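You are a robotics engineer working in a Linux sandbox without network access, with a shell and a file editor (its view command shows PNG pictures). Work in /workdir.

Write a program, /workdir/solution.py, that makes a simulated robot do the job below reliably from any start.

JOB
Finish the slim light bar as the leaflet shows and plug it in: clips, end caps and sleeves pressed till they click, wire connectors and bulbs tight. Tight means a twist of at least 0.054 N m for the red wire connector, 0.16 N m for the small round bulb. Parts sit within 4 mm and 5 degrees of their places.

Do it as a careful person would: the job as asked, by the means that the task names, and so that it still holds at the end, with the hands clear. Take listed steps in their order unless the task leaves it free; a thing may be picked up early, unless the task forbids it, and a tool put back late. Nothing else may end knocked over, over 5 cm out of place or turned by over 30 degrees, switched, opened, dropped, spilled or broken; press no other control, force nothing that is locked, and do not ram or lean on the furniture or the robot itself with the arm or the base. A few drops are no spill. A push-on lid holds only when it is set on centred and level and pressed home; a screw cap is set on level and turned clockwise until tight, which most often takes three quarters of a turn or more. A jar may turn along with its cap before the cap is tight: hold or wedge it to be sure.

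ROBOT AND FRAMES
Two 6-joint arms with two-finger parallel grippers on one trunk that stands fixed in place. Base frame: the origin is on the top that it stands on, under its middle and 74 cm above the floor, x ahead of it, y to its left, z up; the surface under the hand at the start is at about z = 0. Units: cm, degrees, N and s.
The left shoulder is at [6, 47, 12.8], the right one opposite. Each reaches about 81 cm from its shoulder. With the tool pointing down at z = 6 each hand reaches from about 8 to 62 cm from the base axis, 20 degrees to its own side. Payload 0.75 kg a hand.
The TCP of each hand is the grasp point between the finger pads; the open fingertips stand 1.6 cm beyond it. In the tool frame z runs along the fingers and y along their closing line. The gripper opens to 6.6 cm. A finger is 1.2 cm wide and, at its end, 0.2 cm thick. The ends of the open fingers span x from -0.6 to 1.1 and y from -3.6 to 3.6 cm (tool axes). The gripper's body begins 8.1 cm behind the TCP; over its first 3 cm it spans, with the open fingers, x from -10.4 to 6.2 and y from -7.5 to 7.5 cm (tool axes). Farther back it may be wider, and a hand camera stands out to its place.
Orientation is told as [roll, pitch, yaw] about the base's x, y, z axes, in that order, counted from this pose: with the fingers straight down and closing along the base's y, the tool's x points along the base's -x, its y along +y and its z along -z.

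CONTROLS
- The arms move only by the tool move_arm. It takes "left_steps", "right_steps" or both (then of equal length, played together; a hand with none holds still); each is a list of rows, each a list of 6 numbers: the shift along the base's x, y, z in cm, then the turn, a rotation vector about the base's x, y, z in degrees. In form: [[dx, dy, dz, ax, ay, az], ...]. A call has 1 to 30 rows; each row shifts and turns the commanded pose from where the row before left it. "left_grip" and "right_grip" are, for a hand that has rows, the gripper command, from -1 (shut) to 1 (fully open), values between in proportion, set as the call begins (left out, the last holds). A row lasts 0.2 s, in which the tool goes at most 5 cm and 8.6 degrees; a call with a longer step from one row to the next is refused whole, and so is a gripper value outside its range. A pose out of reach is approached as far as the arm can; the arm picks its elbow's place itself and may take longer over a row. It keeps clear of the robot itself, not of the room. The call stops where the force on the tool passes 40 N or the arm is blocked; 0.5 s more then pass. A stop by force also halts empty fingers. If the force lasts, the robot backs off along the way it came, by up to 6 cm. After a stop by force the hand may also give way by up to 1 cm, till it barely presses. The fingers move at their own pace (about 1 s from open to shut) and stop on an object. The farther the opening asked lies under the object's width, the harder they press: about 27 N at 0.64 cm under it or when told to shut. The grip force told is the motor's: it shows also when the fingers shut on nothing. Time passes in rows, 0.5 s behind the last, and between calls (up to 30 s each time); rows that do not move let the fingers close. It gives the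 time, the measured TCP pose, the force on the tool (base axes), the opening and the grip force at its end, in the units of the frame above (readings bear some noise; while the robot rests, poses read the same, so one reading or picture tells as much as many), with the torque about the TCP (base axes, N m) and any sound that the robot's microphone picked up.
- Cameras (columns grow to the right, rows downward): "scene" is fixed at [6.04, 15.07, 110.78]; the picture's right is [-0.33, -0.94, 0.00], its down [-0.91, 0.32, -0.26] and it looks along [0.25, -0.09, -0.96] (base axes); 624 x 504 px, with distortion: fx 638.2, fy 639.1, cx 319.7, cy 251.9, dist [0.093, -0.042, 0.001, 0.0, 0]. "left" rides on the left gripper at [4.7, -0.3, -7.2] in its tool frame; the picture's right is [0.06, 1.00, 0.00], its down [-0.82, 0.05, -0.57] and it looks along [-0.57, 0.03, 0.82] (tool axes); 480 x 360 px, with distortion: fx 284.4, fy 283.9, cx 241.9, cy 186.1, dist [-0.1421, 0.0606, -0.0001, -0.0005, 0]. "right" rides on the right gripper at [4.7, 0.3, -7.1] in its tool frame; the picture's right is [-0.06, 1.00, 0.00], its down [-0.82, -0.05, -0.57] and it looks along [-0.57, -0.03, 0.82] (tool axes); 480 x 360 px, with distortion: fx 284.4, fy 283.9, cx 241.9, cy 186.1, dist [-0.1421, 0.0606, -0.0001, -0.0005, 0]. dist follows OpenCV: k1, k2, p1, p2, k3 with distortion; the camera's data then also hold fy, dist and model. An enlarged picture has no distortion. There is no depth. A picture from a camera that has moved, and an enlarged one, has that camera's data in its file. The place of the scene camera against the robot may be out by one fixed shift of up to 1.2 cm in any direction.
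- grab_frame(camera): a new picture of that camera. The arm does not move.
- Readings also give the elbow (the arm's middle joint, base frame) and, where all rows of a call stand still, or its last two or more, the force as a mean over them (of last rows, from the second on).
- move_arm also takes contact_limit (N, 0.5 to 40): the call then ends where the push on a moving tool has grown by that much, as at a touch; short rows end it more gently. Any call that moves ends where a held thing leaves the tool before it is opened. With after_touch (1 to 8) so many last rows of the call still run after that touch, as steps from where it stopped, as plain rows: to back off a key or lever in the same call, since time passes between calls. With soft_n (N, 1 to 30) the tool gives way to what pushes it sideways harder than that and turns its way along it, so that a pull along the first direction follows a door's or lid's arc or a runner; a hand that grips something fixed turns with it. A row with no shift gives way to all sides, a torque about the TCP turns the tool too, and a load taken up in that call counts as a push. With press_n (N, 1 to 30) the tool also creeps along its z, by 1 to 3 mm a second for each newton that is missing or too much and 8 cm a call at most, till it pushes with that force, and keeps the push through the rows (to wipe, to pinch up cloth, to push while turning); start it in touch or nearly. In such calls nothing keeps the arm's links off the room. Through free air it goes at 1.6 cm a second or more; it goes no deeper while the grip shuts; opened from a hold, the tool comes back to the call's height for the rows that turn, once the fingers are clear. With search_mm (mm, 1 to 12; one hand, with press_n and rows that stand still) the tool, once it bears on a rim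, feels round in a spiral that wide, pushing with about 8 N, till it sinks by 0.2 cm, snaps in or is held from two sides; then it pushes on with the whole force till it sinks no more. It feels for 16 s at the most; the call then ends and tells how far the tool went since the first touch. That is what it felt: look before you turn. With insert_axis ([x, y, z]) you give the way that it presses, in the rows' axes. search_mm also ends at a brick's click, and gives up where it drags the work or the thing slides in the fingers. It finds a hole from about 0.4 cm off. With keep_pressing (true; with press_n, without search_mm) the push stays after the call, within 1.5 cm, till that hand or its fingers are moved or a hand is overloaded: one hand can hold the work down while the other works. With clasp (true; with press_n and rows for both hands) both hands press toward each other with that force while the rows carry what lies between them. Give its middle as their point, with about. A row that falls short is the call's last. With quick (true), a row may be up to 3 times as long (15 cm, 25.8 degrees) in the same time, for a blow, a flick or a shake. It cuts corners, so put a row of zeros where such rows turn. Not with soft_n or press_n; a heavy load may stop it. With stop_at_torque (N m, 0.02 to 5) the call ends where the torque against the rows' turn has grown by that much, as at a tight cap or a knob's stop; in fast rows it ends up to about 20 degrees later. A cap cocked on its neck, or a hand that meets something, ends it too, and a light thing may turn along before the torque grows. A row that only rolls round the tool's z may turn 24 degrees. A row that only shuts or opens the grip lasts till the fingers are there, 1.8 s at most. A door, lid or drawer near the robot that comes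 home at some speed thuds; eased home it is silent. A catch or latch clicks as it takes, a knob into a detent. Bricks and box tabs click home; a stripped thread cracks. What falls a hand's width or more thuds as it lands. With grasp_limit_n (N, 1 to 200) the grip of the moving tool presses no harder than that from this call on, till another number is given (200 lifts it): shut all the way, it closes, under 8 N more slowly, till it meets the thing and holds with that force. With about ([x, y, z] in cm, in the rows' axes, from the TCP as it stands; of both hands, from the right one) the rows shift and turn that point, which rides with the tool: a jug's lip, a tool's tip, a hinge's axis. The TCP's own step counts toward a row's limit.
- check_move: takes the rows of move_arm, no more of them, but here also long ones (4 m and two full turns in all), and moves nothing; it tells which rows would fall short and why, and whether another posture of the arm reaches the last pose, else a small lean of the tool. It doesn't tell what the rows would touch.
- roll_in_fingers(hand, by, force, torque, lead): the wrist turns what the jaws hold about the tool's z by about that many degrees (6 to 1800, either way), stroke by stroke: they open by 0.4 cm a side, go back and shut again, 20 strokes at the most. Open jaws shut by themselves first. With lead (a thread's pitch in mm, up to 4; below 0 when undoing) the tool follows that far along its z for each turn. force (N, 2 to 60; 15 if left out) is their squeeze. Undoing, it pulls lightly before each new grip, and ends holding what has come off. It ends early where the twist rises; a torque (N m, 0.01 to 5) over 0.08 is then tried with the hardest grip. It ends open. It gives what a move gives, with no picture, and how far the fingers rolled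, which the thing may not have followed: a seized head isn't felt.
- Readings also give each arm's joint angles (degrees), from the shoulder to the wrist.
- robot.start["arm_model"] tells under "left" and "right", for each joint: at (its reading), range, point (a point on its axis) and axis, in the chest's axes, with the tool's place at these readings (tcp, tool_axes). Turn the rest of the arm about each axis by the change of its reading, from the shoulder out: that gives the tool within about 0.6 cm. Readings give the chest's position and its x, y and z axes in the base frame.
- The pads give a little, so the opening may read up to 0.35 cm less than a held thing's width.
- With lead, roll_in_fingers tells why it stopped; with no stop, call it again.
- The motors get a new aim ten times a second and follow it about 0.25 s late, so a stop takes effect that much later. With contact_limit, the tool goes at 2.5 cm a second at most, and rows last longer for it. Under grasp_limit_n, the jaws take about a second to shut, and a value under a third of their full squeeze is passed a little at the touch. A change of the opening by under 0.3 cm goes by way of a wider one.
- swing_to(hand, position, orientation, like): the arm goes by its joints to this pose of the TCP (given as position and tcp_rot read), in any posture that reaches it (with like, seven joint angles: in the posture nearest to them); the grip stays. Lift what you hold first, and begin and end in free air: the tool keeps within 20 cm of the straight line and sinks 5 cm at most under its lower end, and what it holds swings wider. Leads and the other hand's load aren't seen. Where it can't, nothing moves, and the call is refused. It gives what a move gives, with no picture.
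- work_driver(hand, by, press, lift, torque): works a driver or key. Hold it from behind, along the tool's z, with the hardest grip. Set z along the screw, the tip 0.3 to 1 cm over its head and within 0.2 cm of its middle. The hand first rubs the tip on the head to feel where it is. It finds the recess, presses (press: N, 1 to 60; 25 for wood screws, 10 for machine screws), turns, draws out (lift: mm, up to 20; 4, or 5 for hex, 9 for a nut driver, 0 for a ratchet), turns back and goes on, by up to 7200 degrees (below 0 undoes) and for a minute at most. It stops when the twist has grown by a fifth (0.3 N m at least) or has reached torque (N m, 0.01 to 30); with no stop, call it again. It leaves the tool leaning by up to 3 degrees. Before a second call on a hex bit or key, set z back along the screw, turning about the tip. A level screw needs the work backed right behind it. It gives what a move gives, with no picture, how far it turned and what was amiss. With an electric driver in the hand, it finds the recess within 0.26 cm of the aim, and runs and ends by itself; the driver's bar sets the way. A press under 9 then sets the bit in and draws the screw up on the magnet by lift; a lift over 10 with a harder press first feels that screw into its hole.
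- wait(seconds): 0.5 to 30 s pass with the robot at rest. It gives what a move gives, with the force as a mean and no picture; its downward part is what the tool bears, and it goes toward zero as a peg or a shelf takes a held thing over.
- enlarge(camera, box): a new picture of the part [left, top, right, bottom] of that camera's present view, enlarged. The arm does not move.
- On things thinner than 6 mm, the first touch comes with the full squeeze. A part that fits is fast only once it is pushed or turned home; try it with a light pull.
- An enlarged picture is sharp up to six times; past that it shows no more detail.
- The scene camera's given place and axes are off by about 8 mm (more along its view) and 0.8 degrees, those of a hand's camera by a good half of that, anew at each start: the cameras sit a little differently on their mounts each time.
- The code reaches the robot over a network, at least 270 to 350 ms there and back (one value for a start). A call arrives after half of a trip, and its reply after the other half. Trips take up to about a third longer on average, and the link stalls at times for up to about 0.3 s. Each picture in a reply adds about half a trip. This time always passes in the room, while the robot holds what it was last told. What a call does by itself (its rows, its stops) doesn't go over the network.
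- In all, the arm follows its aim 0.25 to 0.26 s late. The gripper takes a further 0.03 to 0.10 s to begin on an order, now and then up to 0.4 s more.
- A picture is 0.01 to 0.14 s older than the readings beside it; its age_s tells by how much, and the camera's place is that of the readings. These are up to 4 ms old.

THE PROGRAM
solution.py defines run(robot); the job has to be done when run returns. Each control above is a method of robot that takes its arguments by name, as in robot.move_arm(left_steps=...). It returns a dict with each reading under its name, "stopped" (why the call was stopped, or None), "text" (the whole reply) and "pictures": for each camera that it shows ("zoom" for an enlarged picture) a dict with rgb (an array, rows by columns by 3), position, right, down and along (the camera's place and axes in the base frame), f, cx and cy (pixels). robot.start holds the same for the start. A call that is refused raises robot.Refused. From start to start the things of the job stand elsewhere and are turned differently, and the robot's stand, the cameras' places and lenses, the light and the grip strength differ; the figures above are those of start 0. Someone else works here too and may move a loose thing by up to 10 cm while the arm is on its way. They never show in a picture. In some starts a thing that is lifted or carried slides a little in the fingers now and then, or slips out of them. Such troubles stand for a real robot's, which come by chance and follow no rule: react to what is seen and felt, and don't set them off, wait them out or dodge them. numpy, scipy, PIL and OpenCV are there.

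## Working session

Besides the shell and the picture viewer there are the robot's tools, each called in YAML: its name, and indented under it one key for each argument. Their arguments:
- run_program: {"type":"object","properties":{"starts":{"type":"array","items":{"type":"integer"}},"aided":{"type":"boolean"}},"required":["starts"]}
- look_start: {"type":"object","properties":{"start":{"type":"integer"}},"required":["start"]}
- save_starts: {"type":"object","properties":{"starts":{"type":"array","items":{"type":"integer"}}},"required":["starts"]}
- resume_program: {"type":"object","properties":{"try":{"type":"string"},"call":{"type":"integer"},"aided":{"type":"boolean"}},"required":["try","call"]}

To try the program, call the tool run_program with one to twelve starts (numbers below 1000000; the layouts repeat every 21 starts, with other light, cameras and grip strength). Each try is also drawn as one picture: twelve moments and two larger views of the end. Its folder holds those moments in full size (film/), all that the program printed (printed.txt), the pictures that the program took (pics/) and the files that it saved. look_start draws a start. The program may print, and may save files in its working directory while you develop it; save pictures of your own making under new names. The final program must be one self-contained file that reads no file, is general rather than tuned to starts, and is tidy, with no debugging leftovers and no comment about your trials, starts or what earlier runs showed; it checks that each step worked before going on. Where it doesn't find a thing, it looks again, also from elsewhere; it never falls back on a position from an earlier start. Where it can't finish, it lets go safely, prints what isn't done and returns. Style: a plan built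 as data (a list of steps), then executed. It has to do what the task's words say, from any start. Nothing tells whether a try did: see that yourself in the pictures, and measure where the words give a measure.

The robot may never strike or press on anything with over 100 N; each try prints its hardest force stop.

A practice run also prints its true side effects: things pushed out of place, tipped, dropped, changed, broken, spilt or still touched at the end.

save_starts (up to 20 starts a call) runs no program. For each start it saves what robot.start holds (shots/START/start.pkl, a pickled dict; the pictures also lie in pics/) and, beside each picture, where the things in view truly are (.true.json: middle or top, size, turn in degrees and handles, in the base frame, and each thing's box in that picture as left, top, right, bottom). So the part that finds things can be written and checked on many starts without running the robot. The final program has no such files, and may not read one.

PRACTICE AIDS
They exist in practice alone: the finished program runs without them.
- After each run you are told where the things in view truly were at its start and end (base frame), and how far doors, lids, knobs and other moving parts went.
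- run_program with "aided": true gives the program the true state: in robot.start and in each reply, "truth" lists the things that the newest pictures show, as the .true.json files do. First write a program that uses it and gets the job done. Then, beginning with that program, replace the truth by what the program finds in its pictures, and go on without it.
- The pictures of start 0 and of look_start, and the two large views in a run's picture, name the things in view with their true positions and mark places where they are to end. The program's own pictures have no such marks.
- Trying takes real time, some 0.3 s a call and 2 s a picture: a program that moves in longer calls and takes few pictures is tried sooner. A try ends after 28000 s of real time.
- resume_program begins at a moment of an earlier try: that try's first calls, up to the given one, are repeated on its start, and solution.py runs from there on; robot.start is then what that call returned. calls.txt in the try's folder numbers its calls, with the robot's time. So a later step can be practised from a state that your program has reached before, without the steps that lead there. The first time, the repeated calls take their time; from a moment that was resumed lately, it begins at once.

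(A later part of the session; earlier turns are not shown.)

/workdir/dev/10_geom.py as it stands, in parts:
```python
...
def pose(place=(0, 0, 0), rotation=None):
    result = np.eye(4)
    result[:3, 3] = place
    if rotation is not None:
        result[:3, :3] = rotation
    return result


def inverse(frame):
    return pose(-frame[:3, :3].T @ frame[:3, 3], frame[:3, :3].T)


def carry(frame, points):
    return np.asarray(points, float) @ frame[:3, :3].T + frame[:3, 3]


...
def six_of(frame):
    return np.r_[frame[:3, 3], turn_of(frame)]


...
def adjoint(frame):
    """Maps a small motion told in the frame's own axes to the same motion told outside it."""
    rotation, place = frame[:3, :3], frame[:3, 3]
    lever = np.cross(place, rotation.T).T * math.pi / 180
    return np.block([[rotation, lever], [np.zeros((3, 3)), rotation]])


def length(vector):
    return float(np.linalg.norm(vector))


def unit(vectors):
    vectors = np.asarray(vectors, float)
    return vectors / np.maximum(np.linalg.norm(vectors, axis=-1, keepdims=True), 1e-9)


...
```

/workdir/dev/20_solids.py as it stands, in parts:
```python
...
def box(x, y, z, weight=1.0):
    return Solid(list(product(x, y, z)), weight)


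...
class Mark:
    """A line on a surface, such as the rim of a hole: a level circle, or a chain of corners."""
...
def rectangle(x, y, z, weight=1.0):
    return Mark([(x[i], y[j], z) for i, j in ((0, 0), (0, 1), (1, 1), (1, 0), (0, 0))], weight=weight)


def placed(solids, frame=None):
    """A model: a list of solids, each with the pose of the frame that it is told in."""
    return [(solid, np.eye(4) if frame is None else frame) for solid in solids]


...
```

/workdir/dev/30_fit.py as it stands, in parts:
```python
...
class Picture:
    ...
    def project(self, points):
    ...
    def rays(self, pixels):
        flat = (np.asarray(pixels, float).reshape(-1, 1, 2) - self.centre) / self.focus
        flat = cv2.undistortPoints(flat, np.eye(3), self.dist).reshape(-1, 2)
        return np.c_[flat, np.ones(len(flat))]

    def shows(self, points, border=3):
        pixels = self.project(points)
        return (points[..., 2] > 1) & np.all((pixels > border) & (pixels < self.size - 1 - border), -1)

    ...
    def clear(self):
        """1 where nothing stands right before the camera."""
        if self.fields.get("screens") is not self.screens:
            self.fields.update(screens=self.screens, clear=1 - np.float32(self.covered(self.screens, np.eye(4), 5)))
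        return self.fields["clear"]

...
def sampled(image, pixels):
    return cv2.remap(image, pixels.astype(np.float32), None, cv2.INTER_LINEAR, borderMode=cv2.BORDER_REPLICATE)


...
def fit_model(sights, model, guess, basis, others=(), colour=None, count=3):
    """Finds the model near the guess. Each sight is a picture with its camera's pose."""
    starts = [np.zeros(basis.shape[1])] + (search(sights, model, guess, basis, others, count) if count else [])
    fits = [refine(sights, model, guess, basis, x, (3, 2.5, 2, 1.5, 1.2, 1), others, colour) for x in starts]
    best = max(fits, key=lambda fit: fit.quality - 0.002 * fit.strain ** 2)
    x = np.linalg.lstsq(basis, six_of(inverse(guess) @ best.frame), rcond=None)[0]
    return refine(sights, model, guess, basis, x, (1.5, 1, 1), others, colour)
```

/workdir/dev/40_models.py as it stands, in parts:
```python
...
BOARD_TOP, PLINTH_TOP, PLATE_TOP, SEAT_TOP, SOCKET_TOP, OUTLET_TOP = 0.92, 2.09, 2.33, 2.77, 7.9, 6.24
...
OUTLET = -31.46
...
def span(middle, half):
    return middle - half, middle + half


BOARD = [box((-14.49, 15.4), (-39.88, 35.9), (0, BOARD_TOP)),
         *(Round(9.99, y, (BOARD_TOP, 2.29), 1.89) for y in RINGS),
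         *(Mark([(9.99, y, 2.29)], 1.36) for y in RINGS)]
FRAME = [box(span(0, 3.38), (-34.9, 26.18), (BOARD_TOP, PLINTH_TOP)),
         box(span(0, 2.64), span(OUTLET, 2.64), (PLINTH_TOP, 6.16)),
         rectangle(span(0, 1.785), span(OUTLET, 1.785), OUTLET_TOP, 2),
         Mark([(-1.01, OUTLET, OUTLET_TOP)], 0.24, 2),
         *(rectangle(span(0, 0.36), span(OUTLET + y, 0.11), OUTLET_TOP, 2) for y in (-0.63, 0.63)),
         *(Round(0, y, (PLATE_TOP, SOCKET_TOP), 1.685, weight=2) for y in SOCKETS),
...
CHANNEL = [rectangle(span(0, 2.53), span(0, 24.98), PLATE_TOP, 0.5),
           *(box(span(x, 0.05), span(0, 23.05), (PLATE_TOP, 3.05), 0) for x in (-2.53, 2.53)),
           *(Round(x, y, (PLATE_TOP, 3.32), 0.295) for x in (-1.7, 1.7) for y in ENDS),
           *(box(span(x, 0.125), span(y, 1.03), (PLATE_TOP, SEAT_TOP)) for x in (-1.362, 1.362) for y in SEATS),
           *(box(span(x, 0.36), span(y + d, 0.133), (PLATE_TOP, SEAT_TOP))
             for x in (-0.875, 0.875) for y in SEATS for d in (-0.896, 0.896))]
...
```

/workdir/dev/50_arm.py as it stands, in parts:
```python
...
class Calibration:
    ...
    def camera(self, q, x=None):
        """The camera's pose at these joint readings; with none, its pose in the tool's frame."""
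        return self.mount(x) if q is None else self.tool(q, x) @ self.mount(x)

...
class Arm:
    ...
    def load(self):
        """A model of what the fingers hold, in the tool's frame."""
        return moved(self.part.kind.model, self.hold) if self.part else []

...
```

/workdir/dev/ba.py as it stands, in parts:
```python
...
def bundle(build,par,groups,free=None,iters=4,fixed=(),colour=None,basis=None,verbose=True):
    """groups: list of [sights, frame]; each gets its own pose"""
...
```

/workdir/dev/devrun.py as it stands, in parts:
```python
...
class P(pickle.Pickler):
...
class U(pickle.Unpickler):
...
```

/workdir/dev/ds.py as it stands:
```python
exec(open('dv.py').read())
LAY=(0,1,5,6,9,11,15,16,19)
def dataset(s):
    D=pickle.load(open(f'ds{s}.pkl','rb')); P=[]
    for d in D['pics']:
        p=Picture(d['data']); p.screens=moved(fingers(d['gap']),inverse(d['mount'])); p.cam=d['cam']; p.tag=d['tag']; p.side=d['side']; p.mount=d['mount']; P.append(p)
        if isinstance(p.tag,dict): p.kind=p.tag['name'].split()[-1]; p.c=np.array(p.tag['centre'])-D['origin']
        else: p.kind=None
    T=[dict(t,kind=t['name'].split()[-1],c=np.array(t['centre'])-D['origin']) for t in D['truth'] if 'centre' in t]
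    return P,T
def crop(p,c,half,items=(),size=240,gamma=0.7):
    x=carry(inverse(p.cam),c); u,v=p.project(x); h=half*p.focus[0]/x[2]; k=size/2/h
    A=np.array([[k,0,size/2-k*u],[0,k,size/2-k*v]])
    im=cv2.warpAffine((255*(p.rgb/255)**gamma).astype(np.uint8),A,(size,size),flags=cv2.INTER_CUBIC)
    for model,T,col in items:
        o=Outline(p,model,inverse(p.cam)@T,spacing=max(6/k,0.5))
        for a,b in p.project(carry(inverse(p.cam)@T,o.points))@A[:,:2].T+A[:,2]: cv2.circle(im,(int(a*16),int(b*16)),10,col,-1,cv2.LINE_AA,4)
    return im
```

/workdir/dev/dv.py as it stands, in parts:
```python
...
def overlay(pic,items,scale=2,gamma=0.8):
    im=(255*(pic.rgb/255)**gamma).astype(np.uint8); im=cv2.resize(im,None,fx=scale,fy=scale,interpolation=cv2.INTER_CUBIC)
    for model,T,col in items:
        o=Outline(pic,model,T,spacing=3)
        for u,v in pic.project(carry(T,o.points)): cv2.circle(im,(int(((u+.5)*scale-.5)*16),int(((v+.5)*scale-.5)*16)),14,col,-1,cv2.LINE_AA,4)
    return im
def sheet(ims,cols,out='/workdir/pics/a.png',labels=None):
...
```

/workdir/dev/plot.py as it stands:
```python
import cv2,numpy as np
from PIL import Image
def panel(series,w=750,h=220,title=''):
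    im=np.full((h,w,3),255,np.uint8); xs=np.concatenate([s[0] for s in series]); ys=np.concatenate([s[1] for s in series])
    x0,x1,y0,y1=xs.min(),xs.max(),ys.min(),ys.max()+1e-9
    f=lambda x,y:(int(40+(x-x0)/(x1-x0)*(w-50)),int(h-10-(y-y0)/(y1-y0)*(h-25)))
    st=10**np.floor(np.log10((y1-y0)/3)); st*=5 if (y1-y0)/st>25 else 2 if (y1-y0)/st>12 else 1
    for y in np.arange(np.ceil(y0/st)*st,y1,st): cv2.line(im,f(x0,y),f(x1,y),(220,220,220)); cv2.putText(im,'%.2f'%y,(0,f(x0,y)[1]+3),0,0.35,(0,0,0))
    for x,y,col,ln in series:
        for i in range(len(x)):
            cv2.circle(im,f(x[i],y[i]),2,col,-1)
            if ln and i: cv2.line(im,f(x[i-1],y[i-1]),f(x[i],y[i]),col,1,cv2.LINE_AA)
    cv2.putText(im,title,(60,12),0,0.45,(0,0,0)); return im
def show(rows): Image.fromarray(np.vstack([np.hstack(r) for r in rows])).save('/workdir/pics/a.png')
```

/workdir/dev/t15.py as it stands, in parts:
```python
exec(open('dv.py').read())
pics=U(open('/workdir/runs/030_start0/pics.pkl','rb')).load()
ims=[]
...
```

View /workdir/pics/a.png

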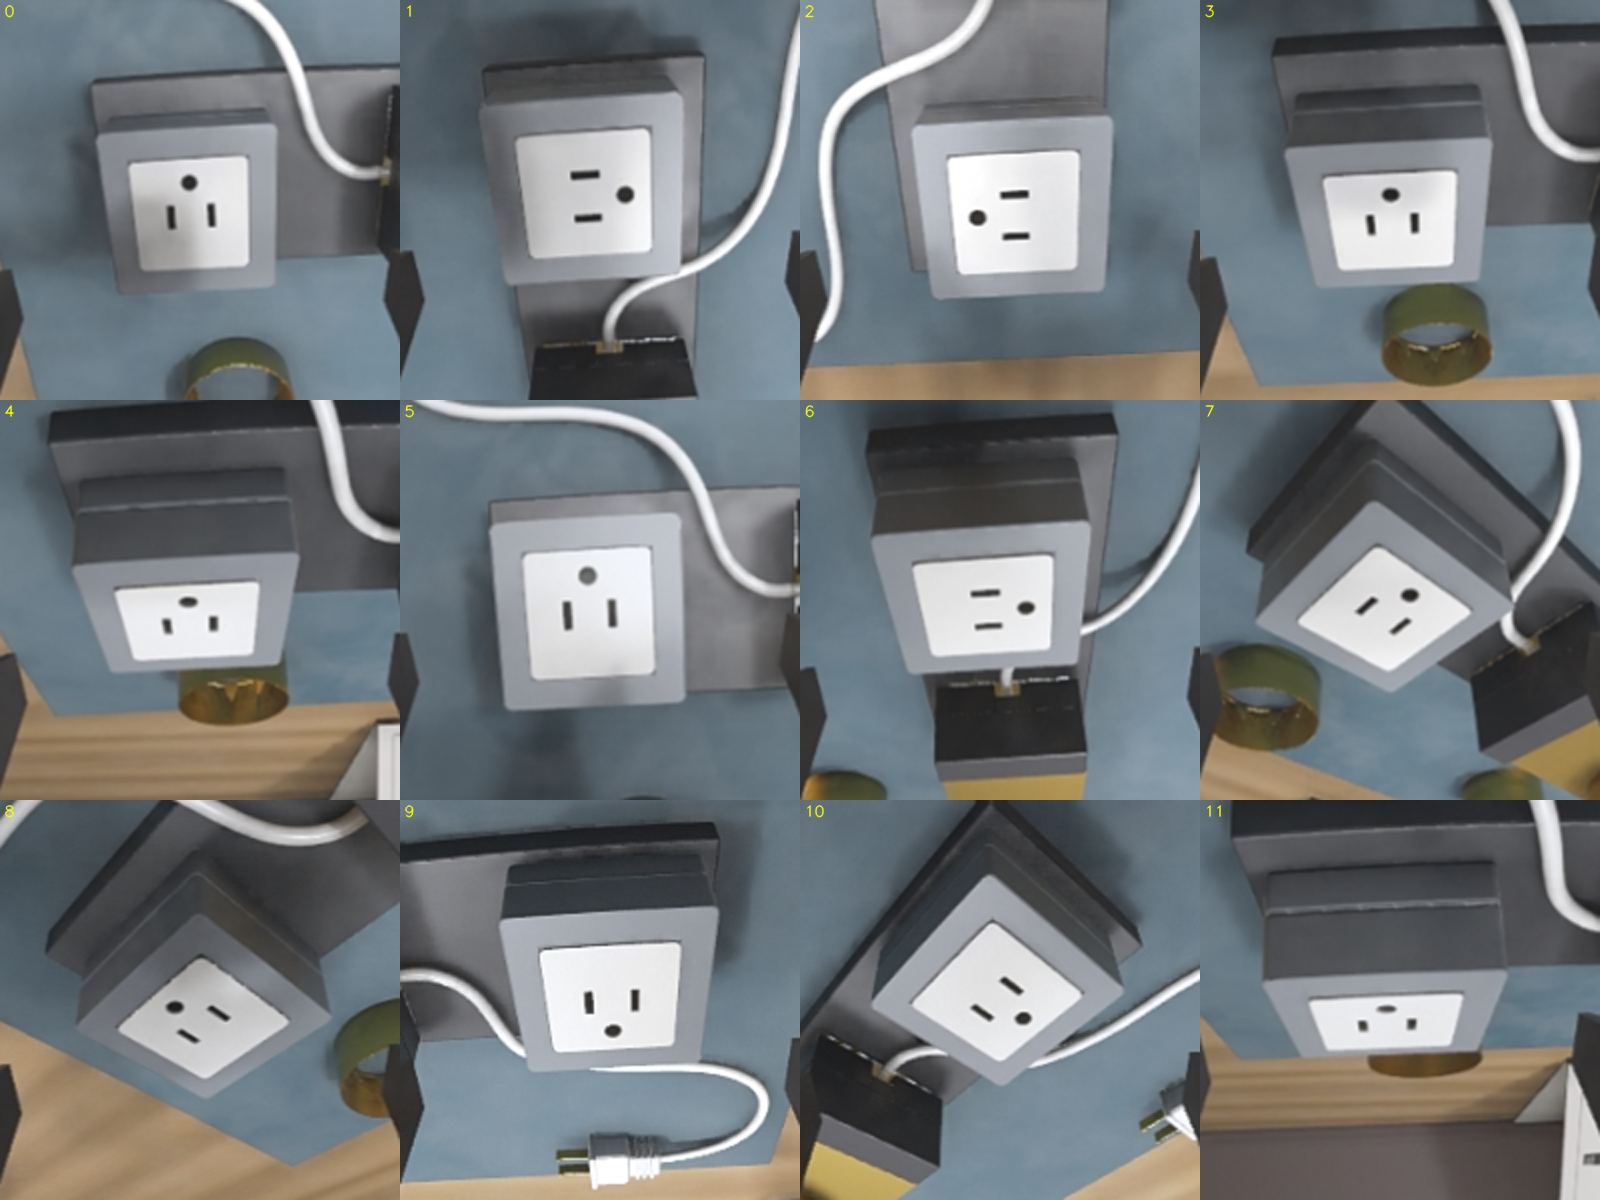

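```bash
cd /workdir/dev; cat ba.py; sed -n 1,40p t9.py
```

```text
exec(open('dv.py').read())
def rawpts(model,eye,steps):
    out=[]
    for (s,fr),st in zip(model,steps):
        if s.weight>0:
            for k,(p,t,o) in enumerate(s.edges(carry(inverse(fr),eye),st)): out.append(carry(fr,p))
    return np.vstack(out)
def bundle(build,par,groups,free=None,iters=4,fixed=(),colour=None,basis=None,verbose=True):
    """groups: list of [sights, frame]; each gets its own pose"""
    from scipy.spatial import cKDTree
    names=[n for n in par if n not in fixed]
    for it in range(iters):
        M=build(par); Ms=[build({**par,n:par[n]+0.01}) for n in names]
        H=np.eye(len(names))*4.; g=np.zeros(len(names)); qs=[]
        for G in groups:
            sights,frame=G[:2]; B=np.diag([.3,.3,.3,1.5,1.5,1.5]) if len(G)<3 else G[2]
            f=refine(sights,M,frame,B,np.zeros(B.shape[1]),(2,1.5,1),colour=colour); G[1]=frame=f.frame; qs.append(f.quality)
            A=[];W=[];r=[]
            for pic,cam in sights:
                T=inverse(cam)@frame; o=Outline(pic,M,T)
                if not len(o.points): continue
                px,nm,rt=o.linearised(T,B); rch=1.5 if pic.focus[0]<1000 else 2.5
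                off,st=o.nearest_edges(px,nm,rch,colour); eye=inverse(T)[:3,3]
                cols=[]
                for M2 in Ms:
                    col=np.zeros(len(px))
                    for (s,fr),(s2,fr2) in zip(M,M2):
                        if s.weight==0 or (np.allclose(s.corners,s2.corners) and getattr(s,'radius',0)==getattr(s2,'radius',0) and np.allclose(fr,fr2)): continue
                        idx=np.where(np.linalg.norm(o.points-o.outward-carry(fr,s.centre),axis=1)<1e-6)[0] if 1 else 0
                        if not len(idx): continue
                        def dense(s,fr):
                            E=list(s.edges(carry(inverse(fr),eye),0.02)); return carry(fr,np.vstack([e[0] for e in E])),np.vstack([e[1] for e in E])@fr[:3,:3].T
                        res=[]
                        for ss,ff in((s,fr),(s2,fr2)):
                            P,D=dense(ss,ff); d,j=cKDTree(np.c_[P,np.abs(D)*0.3]).query(np.c_[o.points[idx],np.abs(o.tangents[idx])*0.3]); Q=P[j]+D[j]*((o.points[idx]-P[j])*D[j]).sum(1)[:,None]
                            res.append((Q,np.linalg.norm(Q-o.points[idx],axis=1)))
                        ok=res[0][1]<0.006
                        col[idx]+=ok*np.clip(((pic.project(carry(T,res[1][0]))-pic.project(carry(T,res[0][0])))*nm[idx]).sum(1)/0.01,-300,300)
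                    cols.append(col)
                A.append(np.c_[np.einsum('ni,nik->nk',nm,rt),np.array(cols).T]); r.append(off); W.append(0.5*o.weights*st/(1+(off/rch)**2)**2)
            if not A: continue
            A=np.vstack(A);r=np.concatenate(r);W=np.concatenate(W); k=B.shape[1]
            N=A.T@(A*W[:,None]); b=A.T@(W*r); Ni=np.linalg.inv(N[:k,:k]+np.eye(k))
            H+=N[k:,k:]-N[k:,:k]@Ni@N[:k,k:]; g+=b[k:]-N[k:,:k]@Ni@b[:k]
        d=np.linalg.solve(H,g)
        for n,v in zip(names,d): par[n]+=v
        sd=np.sqrt(np.diag(np.linalg.inv(H)))
        if verbose: print('q %.3f'%np.mean(qs),'maxstep %.3f'%np.abs(d).max())
    print(' '.join('%s=%.3f(%.0f)'%(n,par[n],s*1000) for n,s in zip(names,sd)))
    return par
exec(open('ba.py').read()); exec(open('ds.py').read().split('\n',1)[1])
def G(p): globals().update({'_'+k:v for k,v in p.items()})
def clip(p):
    G(p); return placed([box(span(0,_l),span(0,_w),(_n,_h)),*(box((s*_i,s*_o),span(0,_fw),(0,_n)) for s in(-1,1))])
def cap(p):
    G(p); return placed([box(span(0,_l),span(0,_w),(_n,_h)),*(box((s*_i,s*_l),span(0,_w),(0,_n)) for s in(-1,1)),box(span(0,_i),span(0,_w),(_b,_n))])
def conn(p):
    G(p); return placed([Round(0,0,(0,_m),_r0,_r1,rims=(True,False)),Round(0,0,(_m,_h),_r1,_r2,rims=(False,True))])
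def sleeve(p):
    G(p); return placed([Tube(0,0,(0,_h),_r,_rt)])
def bulb(p):
    G(p); return placed([Ball((0,0,_c),_r),Round(0,0,(_z0,_z1),_rs,rims=(True,False)),Round(0,0,(_z1,_z2),_n1,_n2,rims=(True,False))])
def plug(p):
    G(p); return placed([box(span(0,_ft),span(0,_fw),(0,_fh)),box(span(0,_bt),span(0,_bw),(_fh,_bh)),box(span(0,_nt),span(0,_nw),(_bh,_nh)),*(box(span(0,_pt),span(y,0.07),(-_pl,0)) for y in(-_ps,_ps))])
def cover(p):
    G(p); return placed([box(span(0,_w),span(0,_l),(0,_h)),*(Mark([(0,y,_h+.001)],_r) for y in SOCKETS)])
class Tube(Round):
    def hides(self,points,eye,margin=-0.015):
        top=self.ends[1]; rays=eye-points
        through=points+rays*((top[2]-points[:,2])/np.where(np.abs(rays[:,2])<1e-6,1e-6,rays[:,2]))[:,None]
        return Round.hides(self,points,eye,margin)&(np.linalg.norm(through[:,:2]-top[:2],axis=1)>self.radii[1])
    def edges(self,eye,step):
        yield from Round.edges(self,eye,step)
MODELS=dict(clip=(clip,dict(l=1.2,w=.7,n=.7,h=1.9,i=.4,o=1.15,fw=.65),('h',)),cap=(cap,dict(l=2.9,w=.8,n=1.5,h=3.6,i=.5,b=.75),('h',)),connector=(conn,dict(m=.8,r0=.68,r1=.68,r2=.45,h=2.4),('m','h')),
 sleeve=(sleeve,dict(h=2.2,r=2.5,rt=2.5),()),bulb=(bulb,dict(c=5.3,r=2.6,z0=.3,z1=2.3,rs=1.3,z2=3.4,n1=1.3,n2=1.8),('z2',)),plug=(plug,dict(ft=.75,fw=1.15,fh=.25,bt=.65,bw=1.05,bh=1.8,nt=.55,nw=.8,nh=3.4,pt=.3,pl=1.6,ps=.63),()),cover=(cover,dict(w=2.9,l=23.2,h=3.6,r=1.9),('h',)))
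def rests(kind,t):
    if kind=='plug': return [pose((0,0,0),turn((90,0,0))@turn((0,0,90)))@pose((0,0,-.9))]
    c=pose((0,0,-t['size'][2]/2))
    if t['tilt']<45: return [c]
    return [pose(rotation=turn(v))@c for v in ((90,0,0),(0,90,0))]
if __name__=='__main__':
  DS={s:dataset(s) for s in LAY}; found=[]
  for kind in sys.argv[1:]:
    build,par,fixed=MODELS[kind]; M=build(par); groups=[]; ims=[]
    for s,(P,T) in DS.items():
        for t in T:
            if t['kind']!=kind: continue
            sights=[(p,p.cam) for p in P if p.shows(carry(inverse(p.cam),t['c']),15) and sampled(p.clear(),p.project(carry(inverse(p.cam),t['c']))[None,None])[0,0]>.5 and length(p.cam[:3,3]-t['c'])<50]
            sights=sorted(sights,key=lambda v:length(v[1][:3,3]-t['c']))[:4]
            if not sights: continue
```

```bash
cd /workdir/dev; cat > t16.py <<'EOF'
exec(open('ba.py').read())
pics=U(open('/workdir/runs/030_start0/pics.pkl','rb')).load()
# camera poses from the bar without its outlet
REST=placed(BOARD+FRAME[:1]+FRAME[6:])
# triangulate dark blobs
obs=[]
for p in pics:
    g=p.smooth.mean(2); c=p.project(carry(inverse(p.camera),np.array([[0,OUTLET,5.1]])))[0]
    white=(g>170).astype(np.uint8); n,l,st,ce=cv2.connectedComponentsWithStats(white)
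    k=min([i for i in range(1,n) if st[i,4]>500],key=lambda i:length(ce[i]-c))
    hull=np.zeros_like(white); cv2.fillConvexPoly(hull,cv2.convexHull(np.argwhere(l==k)[:,::-1].astype(np.int32)),1)
    dark=(cv2.erode(hull,np.ones((5,5)))>0)&(g<150); n,l2,st,ce=cv2.connectedComponentsWithStats(dark.astype(np.uint8))
    R=p.rays(ce[1:])@p.camera[:3,:3].T; o=p.camera[:3,3]; P=o+R*((5.1-o[2])/R[:,2])[:,None]
    if len(P)==3:
        h=P[:,0].argmin(); rest=sorted(set(range(3))-{h},key=lambda i:P[i,1]); obs.append((o,unit(R[[h]+rest])))
for k in range(3):
    A=sum(np.eye(3)-np.outer(r[k],r[k]) for o,r in obs); b=sum((np.eye(3)-np.outer(r[k],r[k]))@o for o,r in obs); print(np.linalg.solve(A,b),len(obs))
def G(p): globals().update({'_'+k:v for k,v in p.items()})
def build(p):
    G(p)
    return REST+placed([box(span(_x,_b),span(_y,_b),(PLINTH_TOP,_t)),rectangle(span(_x,_f),span(_y,_f),_t+_d+.002,2),Mark([(_x+_gx,_y,_t+_d+.002)],_gr,2),
        *(rectangle(span(_x+_sx,_sl),span(_y+y,_sw),_t+_d+.002,2) for y in(-_sy,_sy))])
par=dict(x=0,y=-31.5,b=2.6,t=5.1,f=1.78,d=0.0,gx=-1.0,gr=.24,sx=0,sl=.36,sw=.11,sy=.635)
groups=[]
for p in pics:
    f=fit_model([(p,p.camera)],build(par),np.eye(4),adjoint(p.camera)@np.diag([.3,.3,.3,1,1,1]))
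    groups.append([[(p,p.camera)],f.frame,adjoint(p.camera)@np.diag([.3,.3,.3,1,1,1])]); print('%.2f'%f.quality,end=' ')
par=bundle(build,par,groups,iters=6,fixed=('d',))
ims=[]
for (s,fr,_) in groups:
    p=s[0][0]; T=inverse(p.camera)@fr; im=overlay(p,[(build(par),T,(0,255,0))],2,0.9); c=p.project(carry(T,np.array([[0,OUTLET,4.5]])))[0]*2
    ims.append(cv2.getRectSubPix(im,(400,400),tuple(map(float,c))))
sheet(ims,4,labels=range(len(ims)))
EOF
python3 t16.py
```

```text
[ -0.7  -31.75   5.07] 9
[  0.38 -32.39   5.05] 9
[  0.37 -31.11   5.06] 9
0.57 0.59 0.67 0.60 0.56 0.61 0.63 0.59 0.63 0.58 0.65 0.59 q 0.614 maxstep 0.066
q 0.629 maxstep 0.025
q 0.634 maxstep 0.034
q 0.640 maxstep 0.034
q 0.646 maxstep 0.032
q 0.651 maxstep 0.032
x=0.182(9) y=-31.565(11) b=2.631(4) t=5.079(10) f=1.785(3) gx=-1.077(11) gr=0.227(7) sx=-0.004(8) sl=0.387(7) sw=0.113(5) sy=0.631(5)
```

View /workdir/pics/a.png

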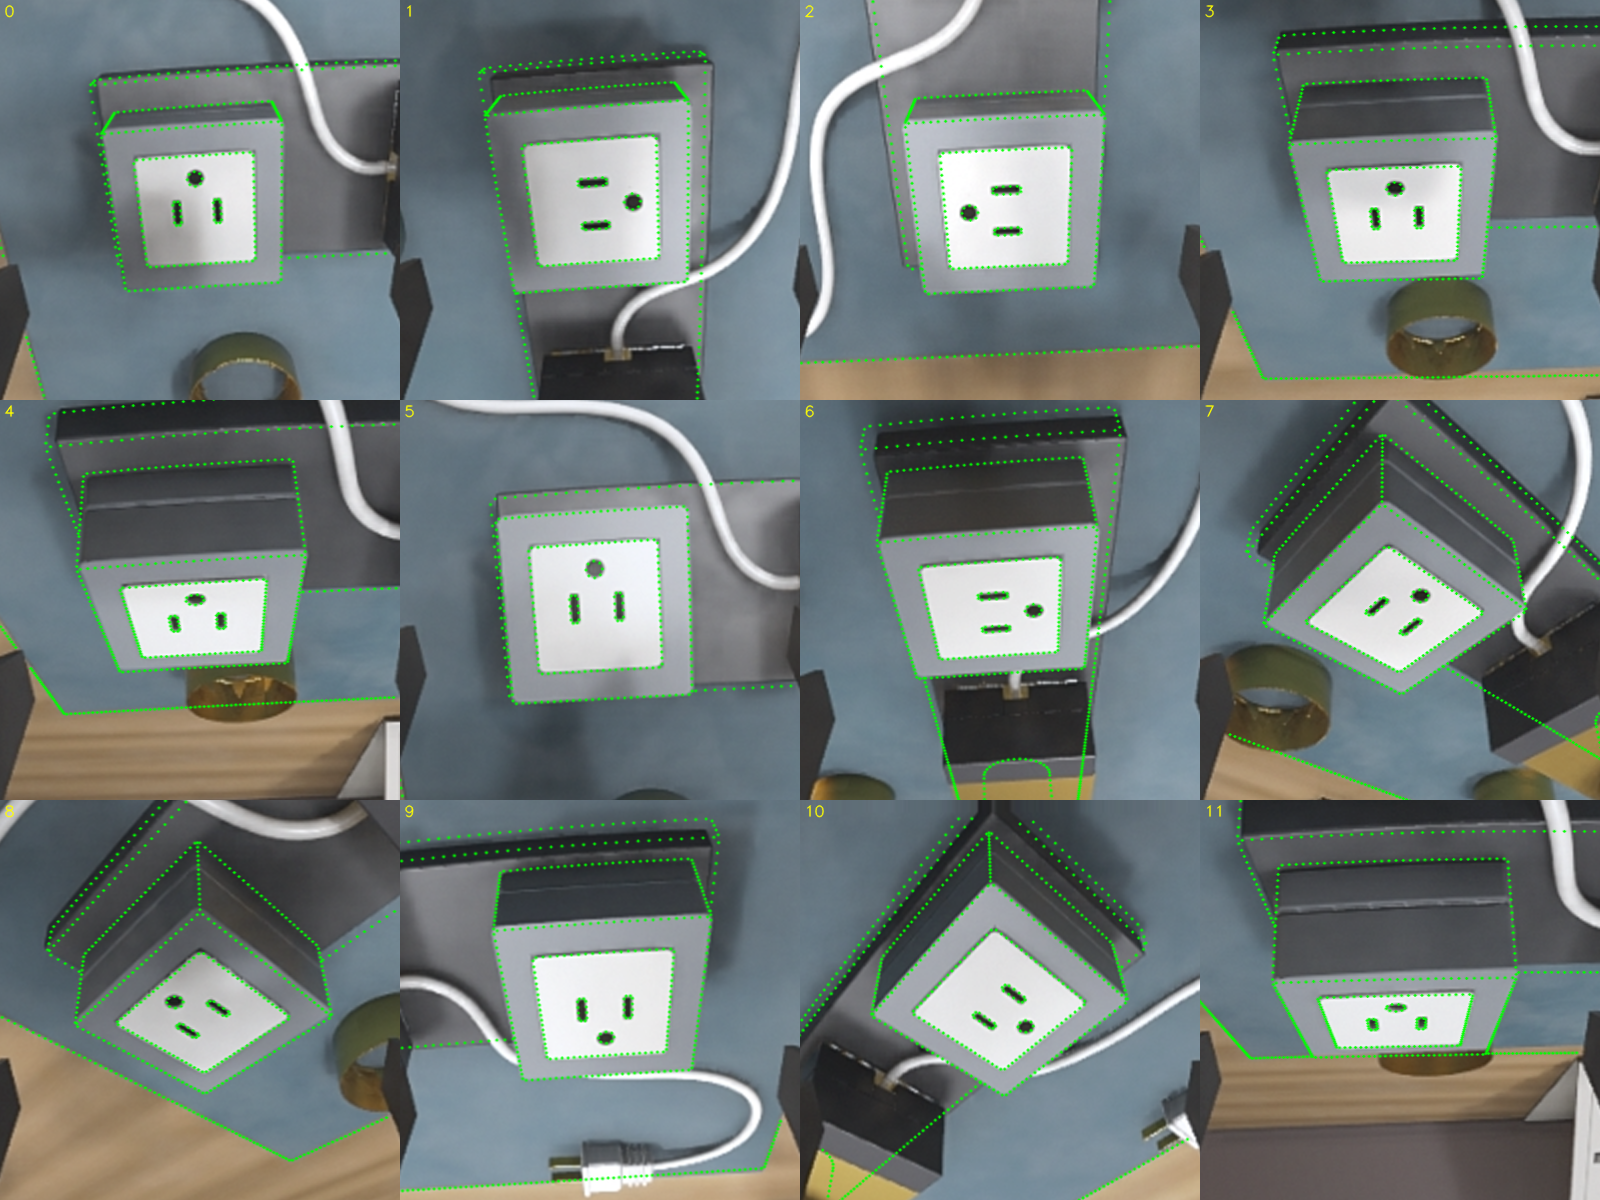

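```bash
cd /workdir/dev; cat ds.py; ls /workdir/runs /workdir/shots; python3 - <<'EOF'
import json,glob
f=sorted(glob.glob('/workdir/shots/0/pics/*.true.json'))
for t in json.load(open(f[0])) if f else []: print(t)
EOF
cat t13.py | head -40
```

```text
exec(open('dv.py').read())
LAY=(0,1,5,6,9,11,15,16,19)
def dataset(s):
    D=pickle.load(open(f'ds{s}.pkl','rb')); P=[]
    for d in D['pics']:
        p=Picture(d['data']); p.screens=moved(fingers(d['gap']),inverse(d['mount'])); p.cam=d['cam']; p.tag=d['tag']; p.side=d['side']; p.mount=d['mount']; P.append(p)
        if isinstance(p.tag,dict): p.kind=p.tag['name'].split()[-1]; p.c=np.array(p.tag['centre'])-D['origin']
        else: p.kind=None
    T=[dict(t,kind=t['name'].split()[-1],c=np.array(t['centre'])-D['origin']) for t in D['truth'] if 'centre' in t]
    return P,T
def crop(p,c,half,items=(),size=240,gamma=0.7):
    x=carry(inverse(p.cam),c); u,v=p.project(x); h=half*p.focus[0]/x[2]; k=size/2/h
    A=np.array([[k,0,size/2-k*u],[0,k,size/2-k*v]])
    im=cv2.warpAffine((255*(p.rgb/255)**gamma).astype(np.uint8),A,(size,size),flags=cv2.INTER_CUBIC)
    for model,T,col in items:
        o=Outline(p,model,inverse(p.cam)@T,spacing=max(6/k,0.5))
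        for a,b in p.project(carry(inverse(p.cam)@T,o.points))@A[:,:2].T+A[:,2]: cv2.circle(im,(int(a*16),int(b*16)),10,col,-1,cv2.LINE_AA,4)
    return im
/workdir/runs:
002_start0
003_start0
004_start0
005_start12
005_start15
005_start16
005_start2
005_start6
005_start8
006_start0
006_start17
006_start3
006_start4
007_start0
007_start1
008_start0
009_start0
009_start16
009_start6
009_start9
010_start1
010_start11
010_start15
010_start16
010_start19
010_start5
010_start6
010_start9
011_start0
012_start0
013_start0
014_start0
015_start0
016_start0
017_start0
018_start0
019_start0
020_start0
021_start0
022_start0
023_start0
024_start0
025_start0
026_start0
027_start0
028_start0
029_start0
030_start0

/workdir/shots:
0
1
10
11
12
13
14
15
16
17
18
19
2
3
4
5
6
7
8
9
time_s
things
exec(open('dv.py').read())
from plot import *
rows=[]; k=0
for f in sorted(glob.glob('../runs/010_*/log.pkl')):
    L=pickle.load(open(f,'rb')); st=L[0]['r']
    for side in('left','right'):
        K=Linkage(st['arm_model'][side],np.array(st['chest position'])); T0=read_pose(st,side); aim=pose(T0[:3,3],DOWN); qp=K.joints(T0)
        if k<6: print(st[side+'_position'],st[side+'_tcp_rot'],st[side+'_force'])
        for e in L[1:]:
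            if e['name']=='move_arm' and side+'_steps' in e['kw']:
                if e['r']['stopped']: break
                for r in e['kw'][side+'_steps']: aim=turned(shifted(aim,r[:3]),r[3:])
                if np.abs(e['kw'][side+'_steps'][-1]).max()>0: continue
                q=K.joints(read_pose(e['r'],side)); c=K.joints(aim); F=np.array(e['r'][side+'_force'])
                Jw=np.column_stack([(K.chain(q+s)[1]-K.chain(q)[1])*1e3 for s in np.eye(6)[:3]*1e-3])*0.01*180/np.pi
                rows.append(dict(k=k,q=q,lag=c-q,tau=-Jw.T@F,way=np.sign(q-qp),d=q-qp,inv=np.linalg.inv(K.slopes(q))[:,:3],M=e['r'][side+'_ft_torque'])); qp=q
        k+=1
pickle.dump(rows,open('lag.pkl','wb'))
A=lambda n:np.array([r[n] for r in rows]); q,lag,tau,way,d,inv,kk=map(A,('q','lag','tau','way','d','inv','k')); N=len(q); print(N,k)
s=np.sin(np.radians(np.c_[q[:,1]+11.3,q[:,1]+q[:,2],q[:,1]+q[:,2]+q[:,4]]))
# joint regression with per-run start offsets
cols={0:[tau[:,0]],1:[tau[:,1],s[:,0],s[:,1],s[:,2]],2:[tau[:,2],s[:,1],s[:,2]],4:[way[:,4],s[:,2]]}
n=sum(map(len,cols.values())); X_=[];y=[];o=0
for j,c in cols.items():
    M=np.zeros((N,n+3*k)); M[:,o:o+len(c)]=np.array(c).T; o+=len(c)
    for i in range(N): M[i,n+3*kk[i]:n+3*kk[i]+3]=-inv[i,j]
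    X_.append(M); y.append(lag[:,j])
x=np.linalg.lstsq(np.vstack(X_),np.concatenate(y),rcond=None)[0]; print(x[:n]); print(x[n:].reshape(-1,3)[:8])
P=[]
for (j,c),M,yy in zip(cols.items(),X_,y):
    res=yy-M@x; print(j,'res',res.std()); true=yy-M[:,n:]@x[n:]
    r=s[:,0]*30.6+s[:,1]*30
    P.append([panel([(c[0],true,(0,0,0),0)],w=450,h=230,title='lag vs tau j%d'%j),panel([(r[way[:,j]==w],true[way[:,j]==w],col,0) for w,col in((1,(255,0,0)),(-1,(0,0,255)))],w=450,h=230,title='lag vs r'),panel([(r[way[:,j]==w],c[0][way[:,j]==w],col,0) for w,col in((1,(255,0,0)),(-1,(0,0,255)))],w=450,h=230,title='tau vs r')])
show(P)
```

```bash
cd /workdir/dev; python3 - <<'EOF'
import json,glob
f=sorted(glob.glob('/workdir/shots/0/pics/*scene*.true.json'))
for t in json.load(open(f[0]))['things']: print(t)
EOF
cat > t17.py <<'EOF'
exec(open('ds.py').read())
def outlet(x,y,t=5.08):
    return placed([box(span(x,2.63),span(y,2.63),(PLINTH_TOP,t)),rectangle(span(x,1.785),span(y,1.785),t+.002,2),Mark([(x-1.08,y,t+.002)],.23,2),
        *(rectangle(span(x,.385),span(y+d,.11),t+.002,2) for d in(-.635,.635))])
ims=[];lab=[]
for s in LAY:
    P,T=dataset(s); c=np.array([0,-31.6,5.08])
    S=[p for p in P if p.shows(carry(inverse(p.cam),c),15) and sampled(p.clear(),p.project(carry(inverse(p.cam),c))[None,None])[0,0]>.5]
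    S=sorted(S,key=lambda p:length(p.cam[:3,3]-c))[:4]
    f=fit_model([(p,p.cam) for p in S],outlet(0,0),pose((0.2,-31.6,0)),np.diag([.5,.5,.05,.01,.01,1.5]))
    print(s,len(S),'%.2f'%f.quality,six_of(f.frame))
    for p in S[:2]: ims.append(crop(p,c,6,[(outlet(0,0),f.frame,(0,255,0)),(placed(FRAME[:1]),np.eye(4),(255,0,0))],size=300)); lab.append(s)
sheet(ims,6,labels=lab)
EOF
python3 t17.py
```

```text
{'name': 'brass cover', 'centre': [22.2, 0.8, 2.2], 'size': [46.4, 5.8, 3.6], 'yaw': 91.0, 'tilt': 9, 'foot_top_z': [0.0, 4.5], 'box': [233, 245, 505, 378]}
{'name': 'yellow cord clip', 'centre': [18.5, 34.2, 1.0], 'size': [1.4, 2.4, 1.9], 'yaw': 158.0, 'tilt': 0, 'foot_top_z': [0.0, 1.9], 'box': [179, 397, 196, 407]}
{'name': 'red wire connector', 'centre': [15.9, 13.4, 1.2], 'size': [1.4, 1.4, 2.4], 'yaw': -175.0, 'tilt': 0, 'foot_top_z': [0.0, 2.4], 'box': [308, 368, 316, 377]}
{'name': 'black end cap', 'centre': [42.7, 33.4, 2.7], 'size': [1.6, 5.8, 3.6], 'yaw': 101.0, 'tilt': 0, 'foot_top_z': [0.9, 4.5], 'box': [136, 244, 163, 282]}
{'name': 'yellow cord clip', 'centre': [30.3, 26.0, 1.9], 'size': [1.4, 2.4, 1.9], 'yaw': -90.0, 'tilt': 0, 'foot_top_z': [0.9, 2.8], 'box': [209, 308, 220, 325]}
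{'name': 'red wire connector', 'centre': [29.8, 23.0, 2.1], 'size': [1.4, 1.4, 2.4], 'yaw': 94.0, 'tilt': 0, 'foot_top_z': [0.9, 3.3], 'box': [228, 308, 236, 318]}
{'name': 'brass sleeve', 'centre': [48.2, -7.4, 2.0], 'size': [5.0, 5.0, 2.2], 'yaw': -109.0, 'tilt': 0, 'foot_top_z': [0.9, 3.2], 'box': [345, 146, 374, 177]}
{'name': 'small round bulb', 'centre': [43.3, 40.5, 4.0], 'size': [5.2, 5.2, 7.9], 'yaw': -109.0, 'tilt': 0, 'foot_top_z': [0.0, 7.9], 'box': [86, 254, 119, 285]}
{'name': 'brass sleeve', 'centre': [45.8, -15.2, 2.0], 'size': [5.0, 5.0, 2.2], 'yaw': -90.0, 'tilt': 0, 'foot_top_z': [0.9, 3.2], 'box': [390, 144, 419, 174]}
{'name': 'small round bulb', 'centre': [48.0, 23.2, 4.9], 'size': [5.2, 5.2, 7.9], 'yaw': -160.0, 'tilt': 0, 'foot_top_z': [0.9, 8.8], 'box': [178, 194, 209, 225]}
{'name': 'brass sleeve', 'centre': [45.8, -23.5, 2.0], 'size': [5.0, 5.0, 2.2], 'yaw': -90.0, 'tilt': 0, 'foot_top_z': [0.9, 3.2], 'box': [432, 129, 462, 160]}
{'name': 'small round bulb', 'centre': [46.7, 14.3, 4.9], 'size': [5.2, 5.2, 7.9], 'yaw': 106.0, 'tilt': 0, 'foot_top_z': [0.9, 8.8], 'box': [231, 185, 243, 203]}
{'name': 'brass sleeve', 'centre': [45.8, -31.8, 2.0], 'size': [5.0, 5.0, 2.2], 'yaw': -90.0, 'tilt': 0, 'foot_top_z': [0.9, 3.2], 'box': [475, 114, 503, 145]}
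{'name': 'small round bulb', 'centre': [49.2, 5.2, 4.9], 'size': [5.2, 5.2, 7.9], 'yaw': -11.0, 'tilt': 0, 'foot_top_z': [0.9, 8.8], 'box': [278, 155, 306, 179]}
{'name': 'light bar plug', 'centre': [23.6, -32.9, 1.7], 'size': [2.3, 1.5, 5.0], 'yaw': 180.0, 'tilt': 90, 'foot_top_z': [0.9, 2.4], 'box': [532, 228, 563, 247]}
{'name': 'light bar kit board', 'centre': [36.3, -3.5, 1.2], 'size': [76.0, 30.0, 2.3], 'yaw': -90.0, 'tilt': 0, 'foot_top_z': [0.0, 2.3], 'box': [132, 98, 597, 387]}
0 4 0.83 [  0.39 -31.81  -0.01   0.     0.     0.18]
1 4 0.65 [  0.12 -31.66   0.27  -0.     0.    -0.  ]
5 4 0.71 [  0.35 -31.74   0.03   0.    -0.     0.09]
6 4 0.70 [  0.25 -31.73   0.09  -0.    -0.    -0.51]
9 4 0.66 [  0.33 -31.79   0.02   0.     0.     0.13]
11 4 0.84 [  0.37 -31.79  -0.03   0.     0.    -0.05]
15 3 0.80 [  0.4  -31.74   0.01   0.     0.    -0.05]
16 4 0.72 [  0.17 -31.76   0.08  -0.     0.     0.04]
19 4 0.66 [  0.37 -31.76   0.02  -0.     0.     0.16]
```

View /workdir/pics/a.png

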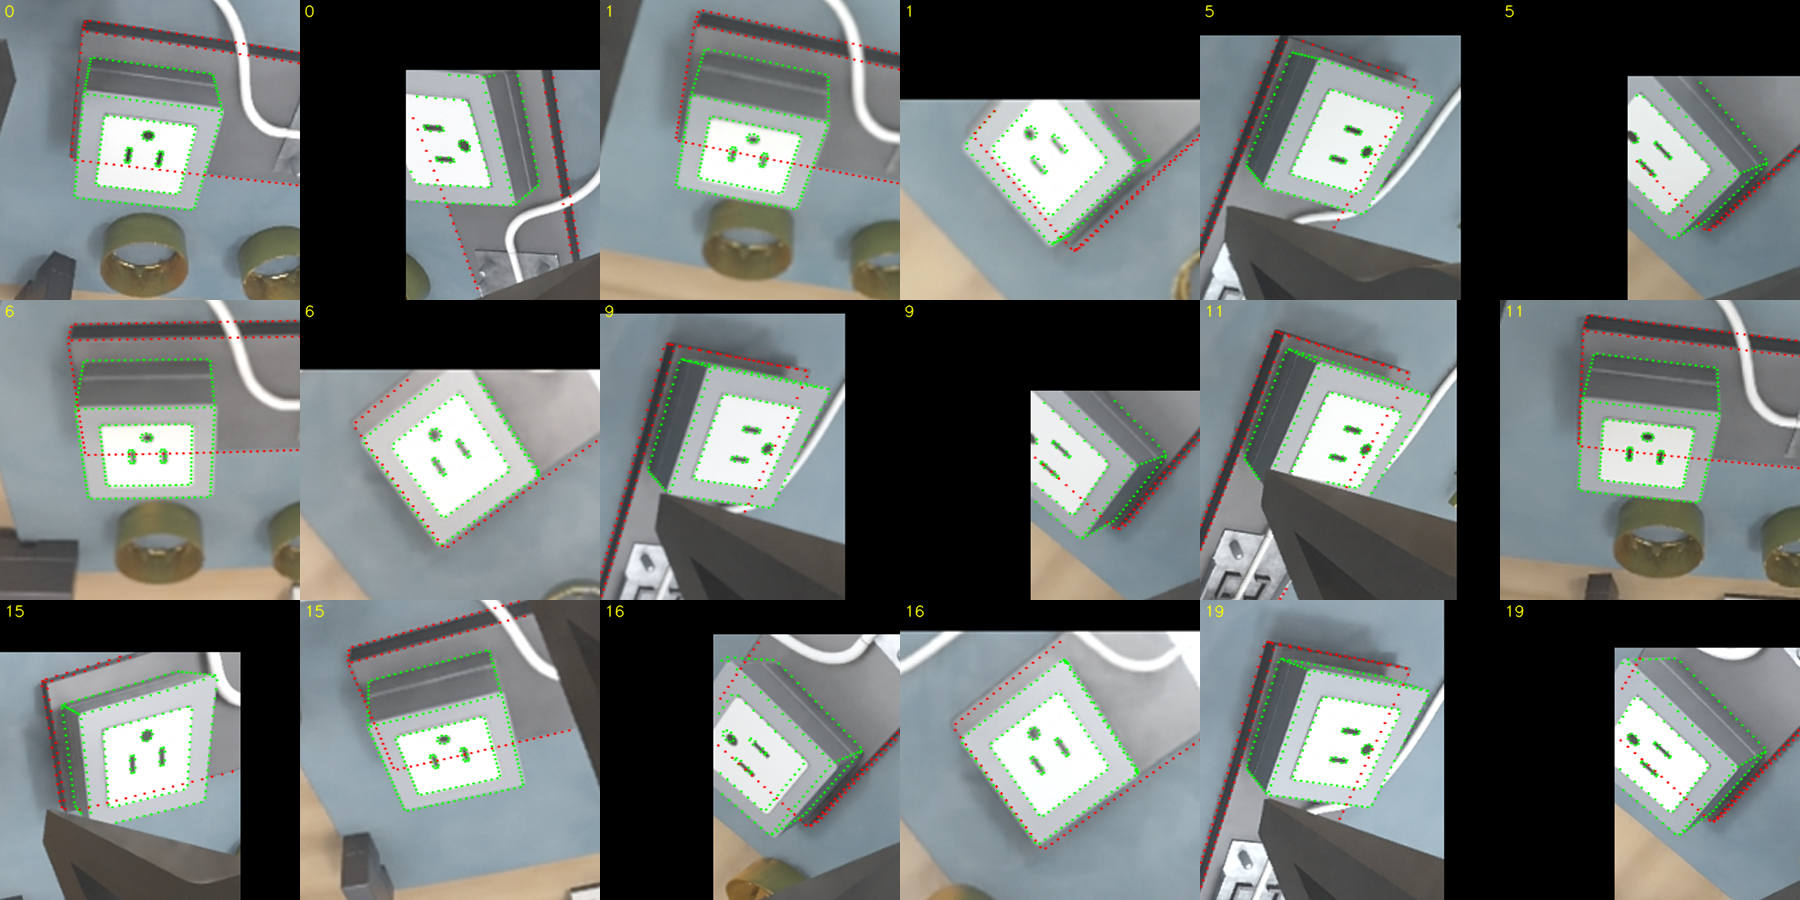

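```bash
cd /workdir/dev; cat > t18.py <<'EOF'
exec(open('ba.py').read()); exec(open('ds.py').read().split('\n',1)[1])
pics=U(open('/workdir/runs/030_start0/pics.pkl','rb')).load()
def G(p): globals().update({'_'+k:v for k,v in p.items()})
def build(p):
    G(p)
    return placed([box((_bx0,_bx1),(_by0,35.9),(0,BOARD_TOP)),*BOARD[1:],box((_px0,_px1),(_py0,26.18),(BOARD_TOP,_pt)),*FRAME[6:],*CHANNEL,
        box(span(_x,_b),span(_y,_b),(_pt,_t)),rectangle(span(_x,_f),span(_y,_f),_t+.002,2),Mark([(_x+_gx,_y,_t+.002)],_gr,2),
        *(rectangle(span(_x,_sl),span(_y+y,_sw),_t+.002,2) for y in(-_sy,_sy))])
par=dict(x=0.38,y=-31.76,b=2.63,t=5.08,f=1.785,gx=-1.08,gr=.23,sl=.385,sw=.11,sy=.635,bx0=-14.49,bx1=15.4,by0=-39.88,px0=-3.38,px1=3.38,py0=-34.9,pt=2.09)
groups=[]; c=np.array([0.38,-31.76,5.08])
S=[(p,p.camera) for p in pics]
for s in LAY:
    P,T=dataset(s)
    S+=[(p,p.cam) for p in P if p.shows(carry(inverse(p.cam),c),25) and p.focus[0]<300 and length(p.cam[:3,3]-c)<45][:4]
M=build(par)
for p,cam in S:
    B=adjoint(cam)@np.diag([.3,.3,.3,1,1,1]); f=fit_model([(p,cam)],M,np.eye(4),B,count=1)
    if f.quality>0.5: groups.append([[(p,cam)],f.frame,B])
print(len(groups),len(S))
par=bundle(build,par,groups,iters=5)
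ims=[]
for (s,fr,_) in groups[:12]:
    p=s[0][0]; T=inverse(p.camera)@fr; im=overlay(p,[(build(par),T,(0,255,0))],2,0.9); c=p.project(carry(T,np.array([[0,OUTLET,4.5]])))[0]*2
    ims.append(cv2.getRectSubPix(im,(400,400),tuple(map(float,c))))
sheet(ims,4,labels=range(len(ims)))
EOF
time python3 t18.py
```

```text
44 44
q 0.752 maxstep 0.041
q 0.759 maxstep 0.028
q 0.761 maxstep 0.017
q 0.762 maxstep 0.010
q 0.761 maxstep 0.007
x=0.403(5) y=-31.813(8) b=2.660(3) t=5.075(7) f=1.799(2) gx=-1.084(7) gr=0.218(5) sl=0.385(5) sw=0.116(4) sy=0.636(4) bx0=-14.451(14) bx1=15.447(11) by0=-39.959(15) px0=-3.385(7) px1=3.375(5) py0=-35.003(12) pt=2.093(8)
real	0m38.398s
user	0m37.611s
sys	0m0.764s
```

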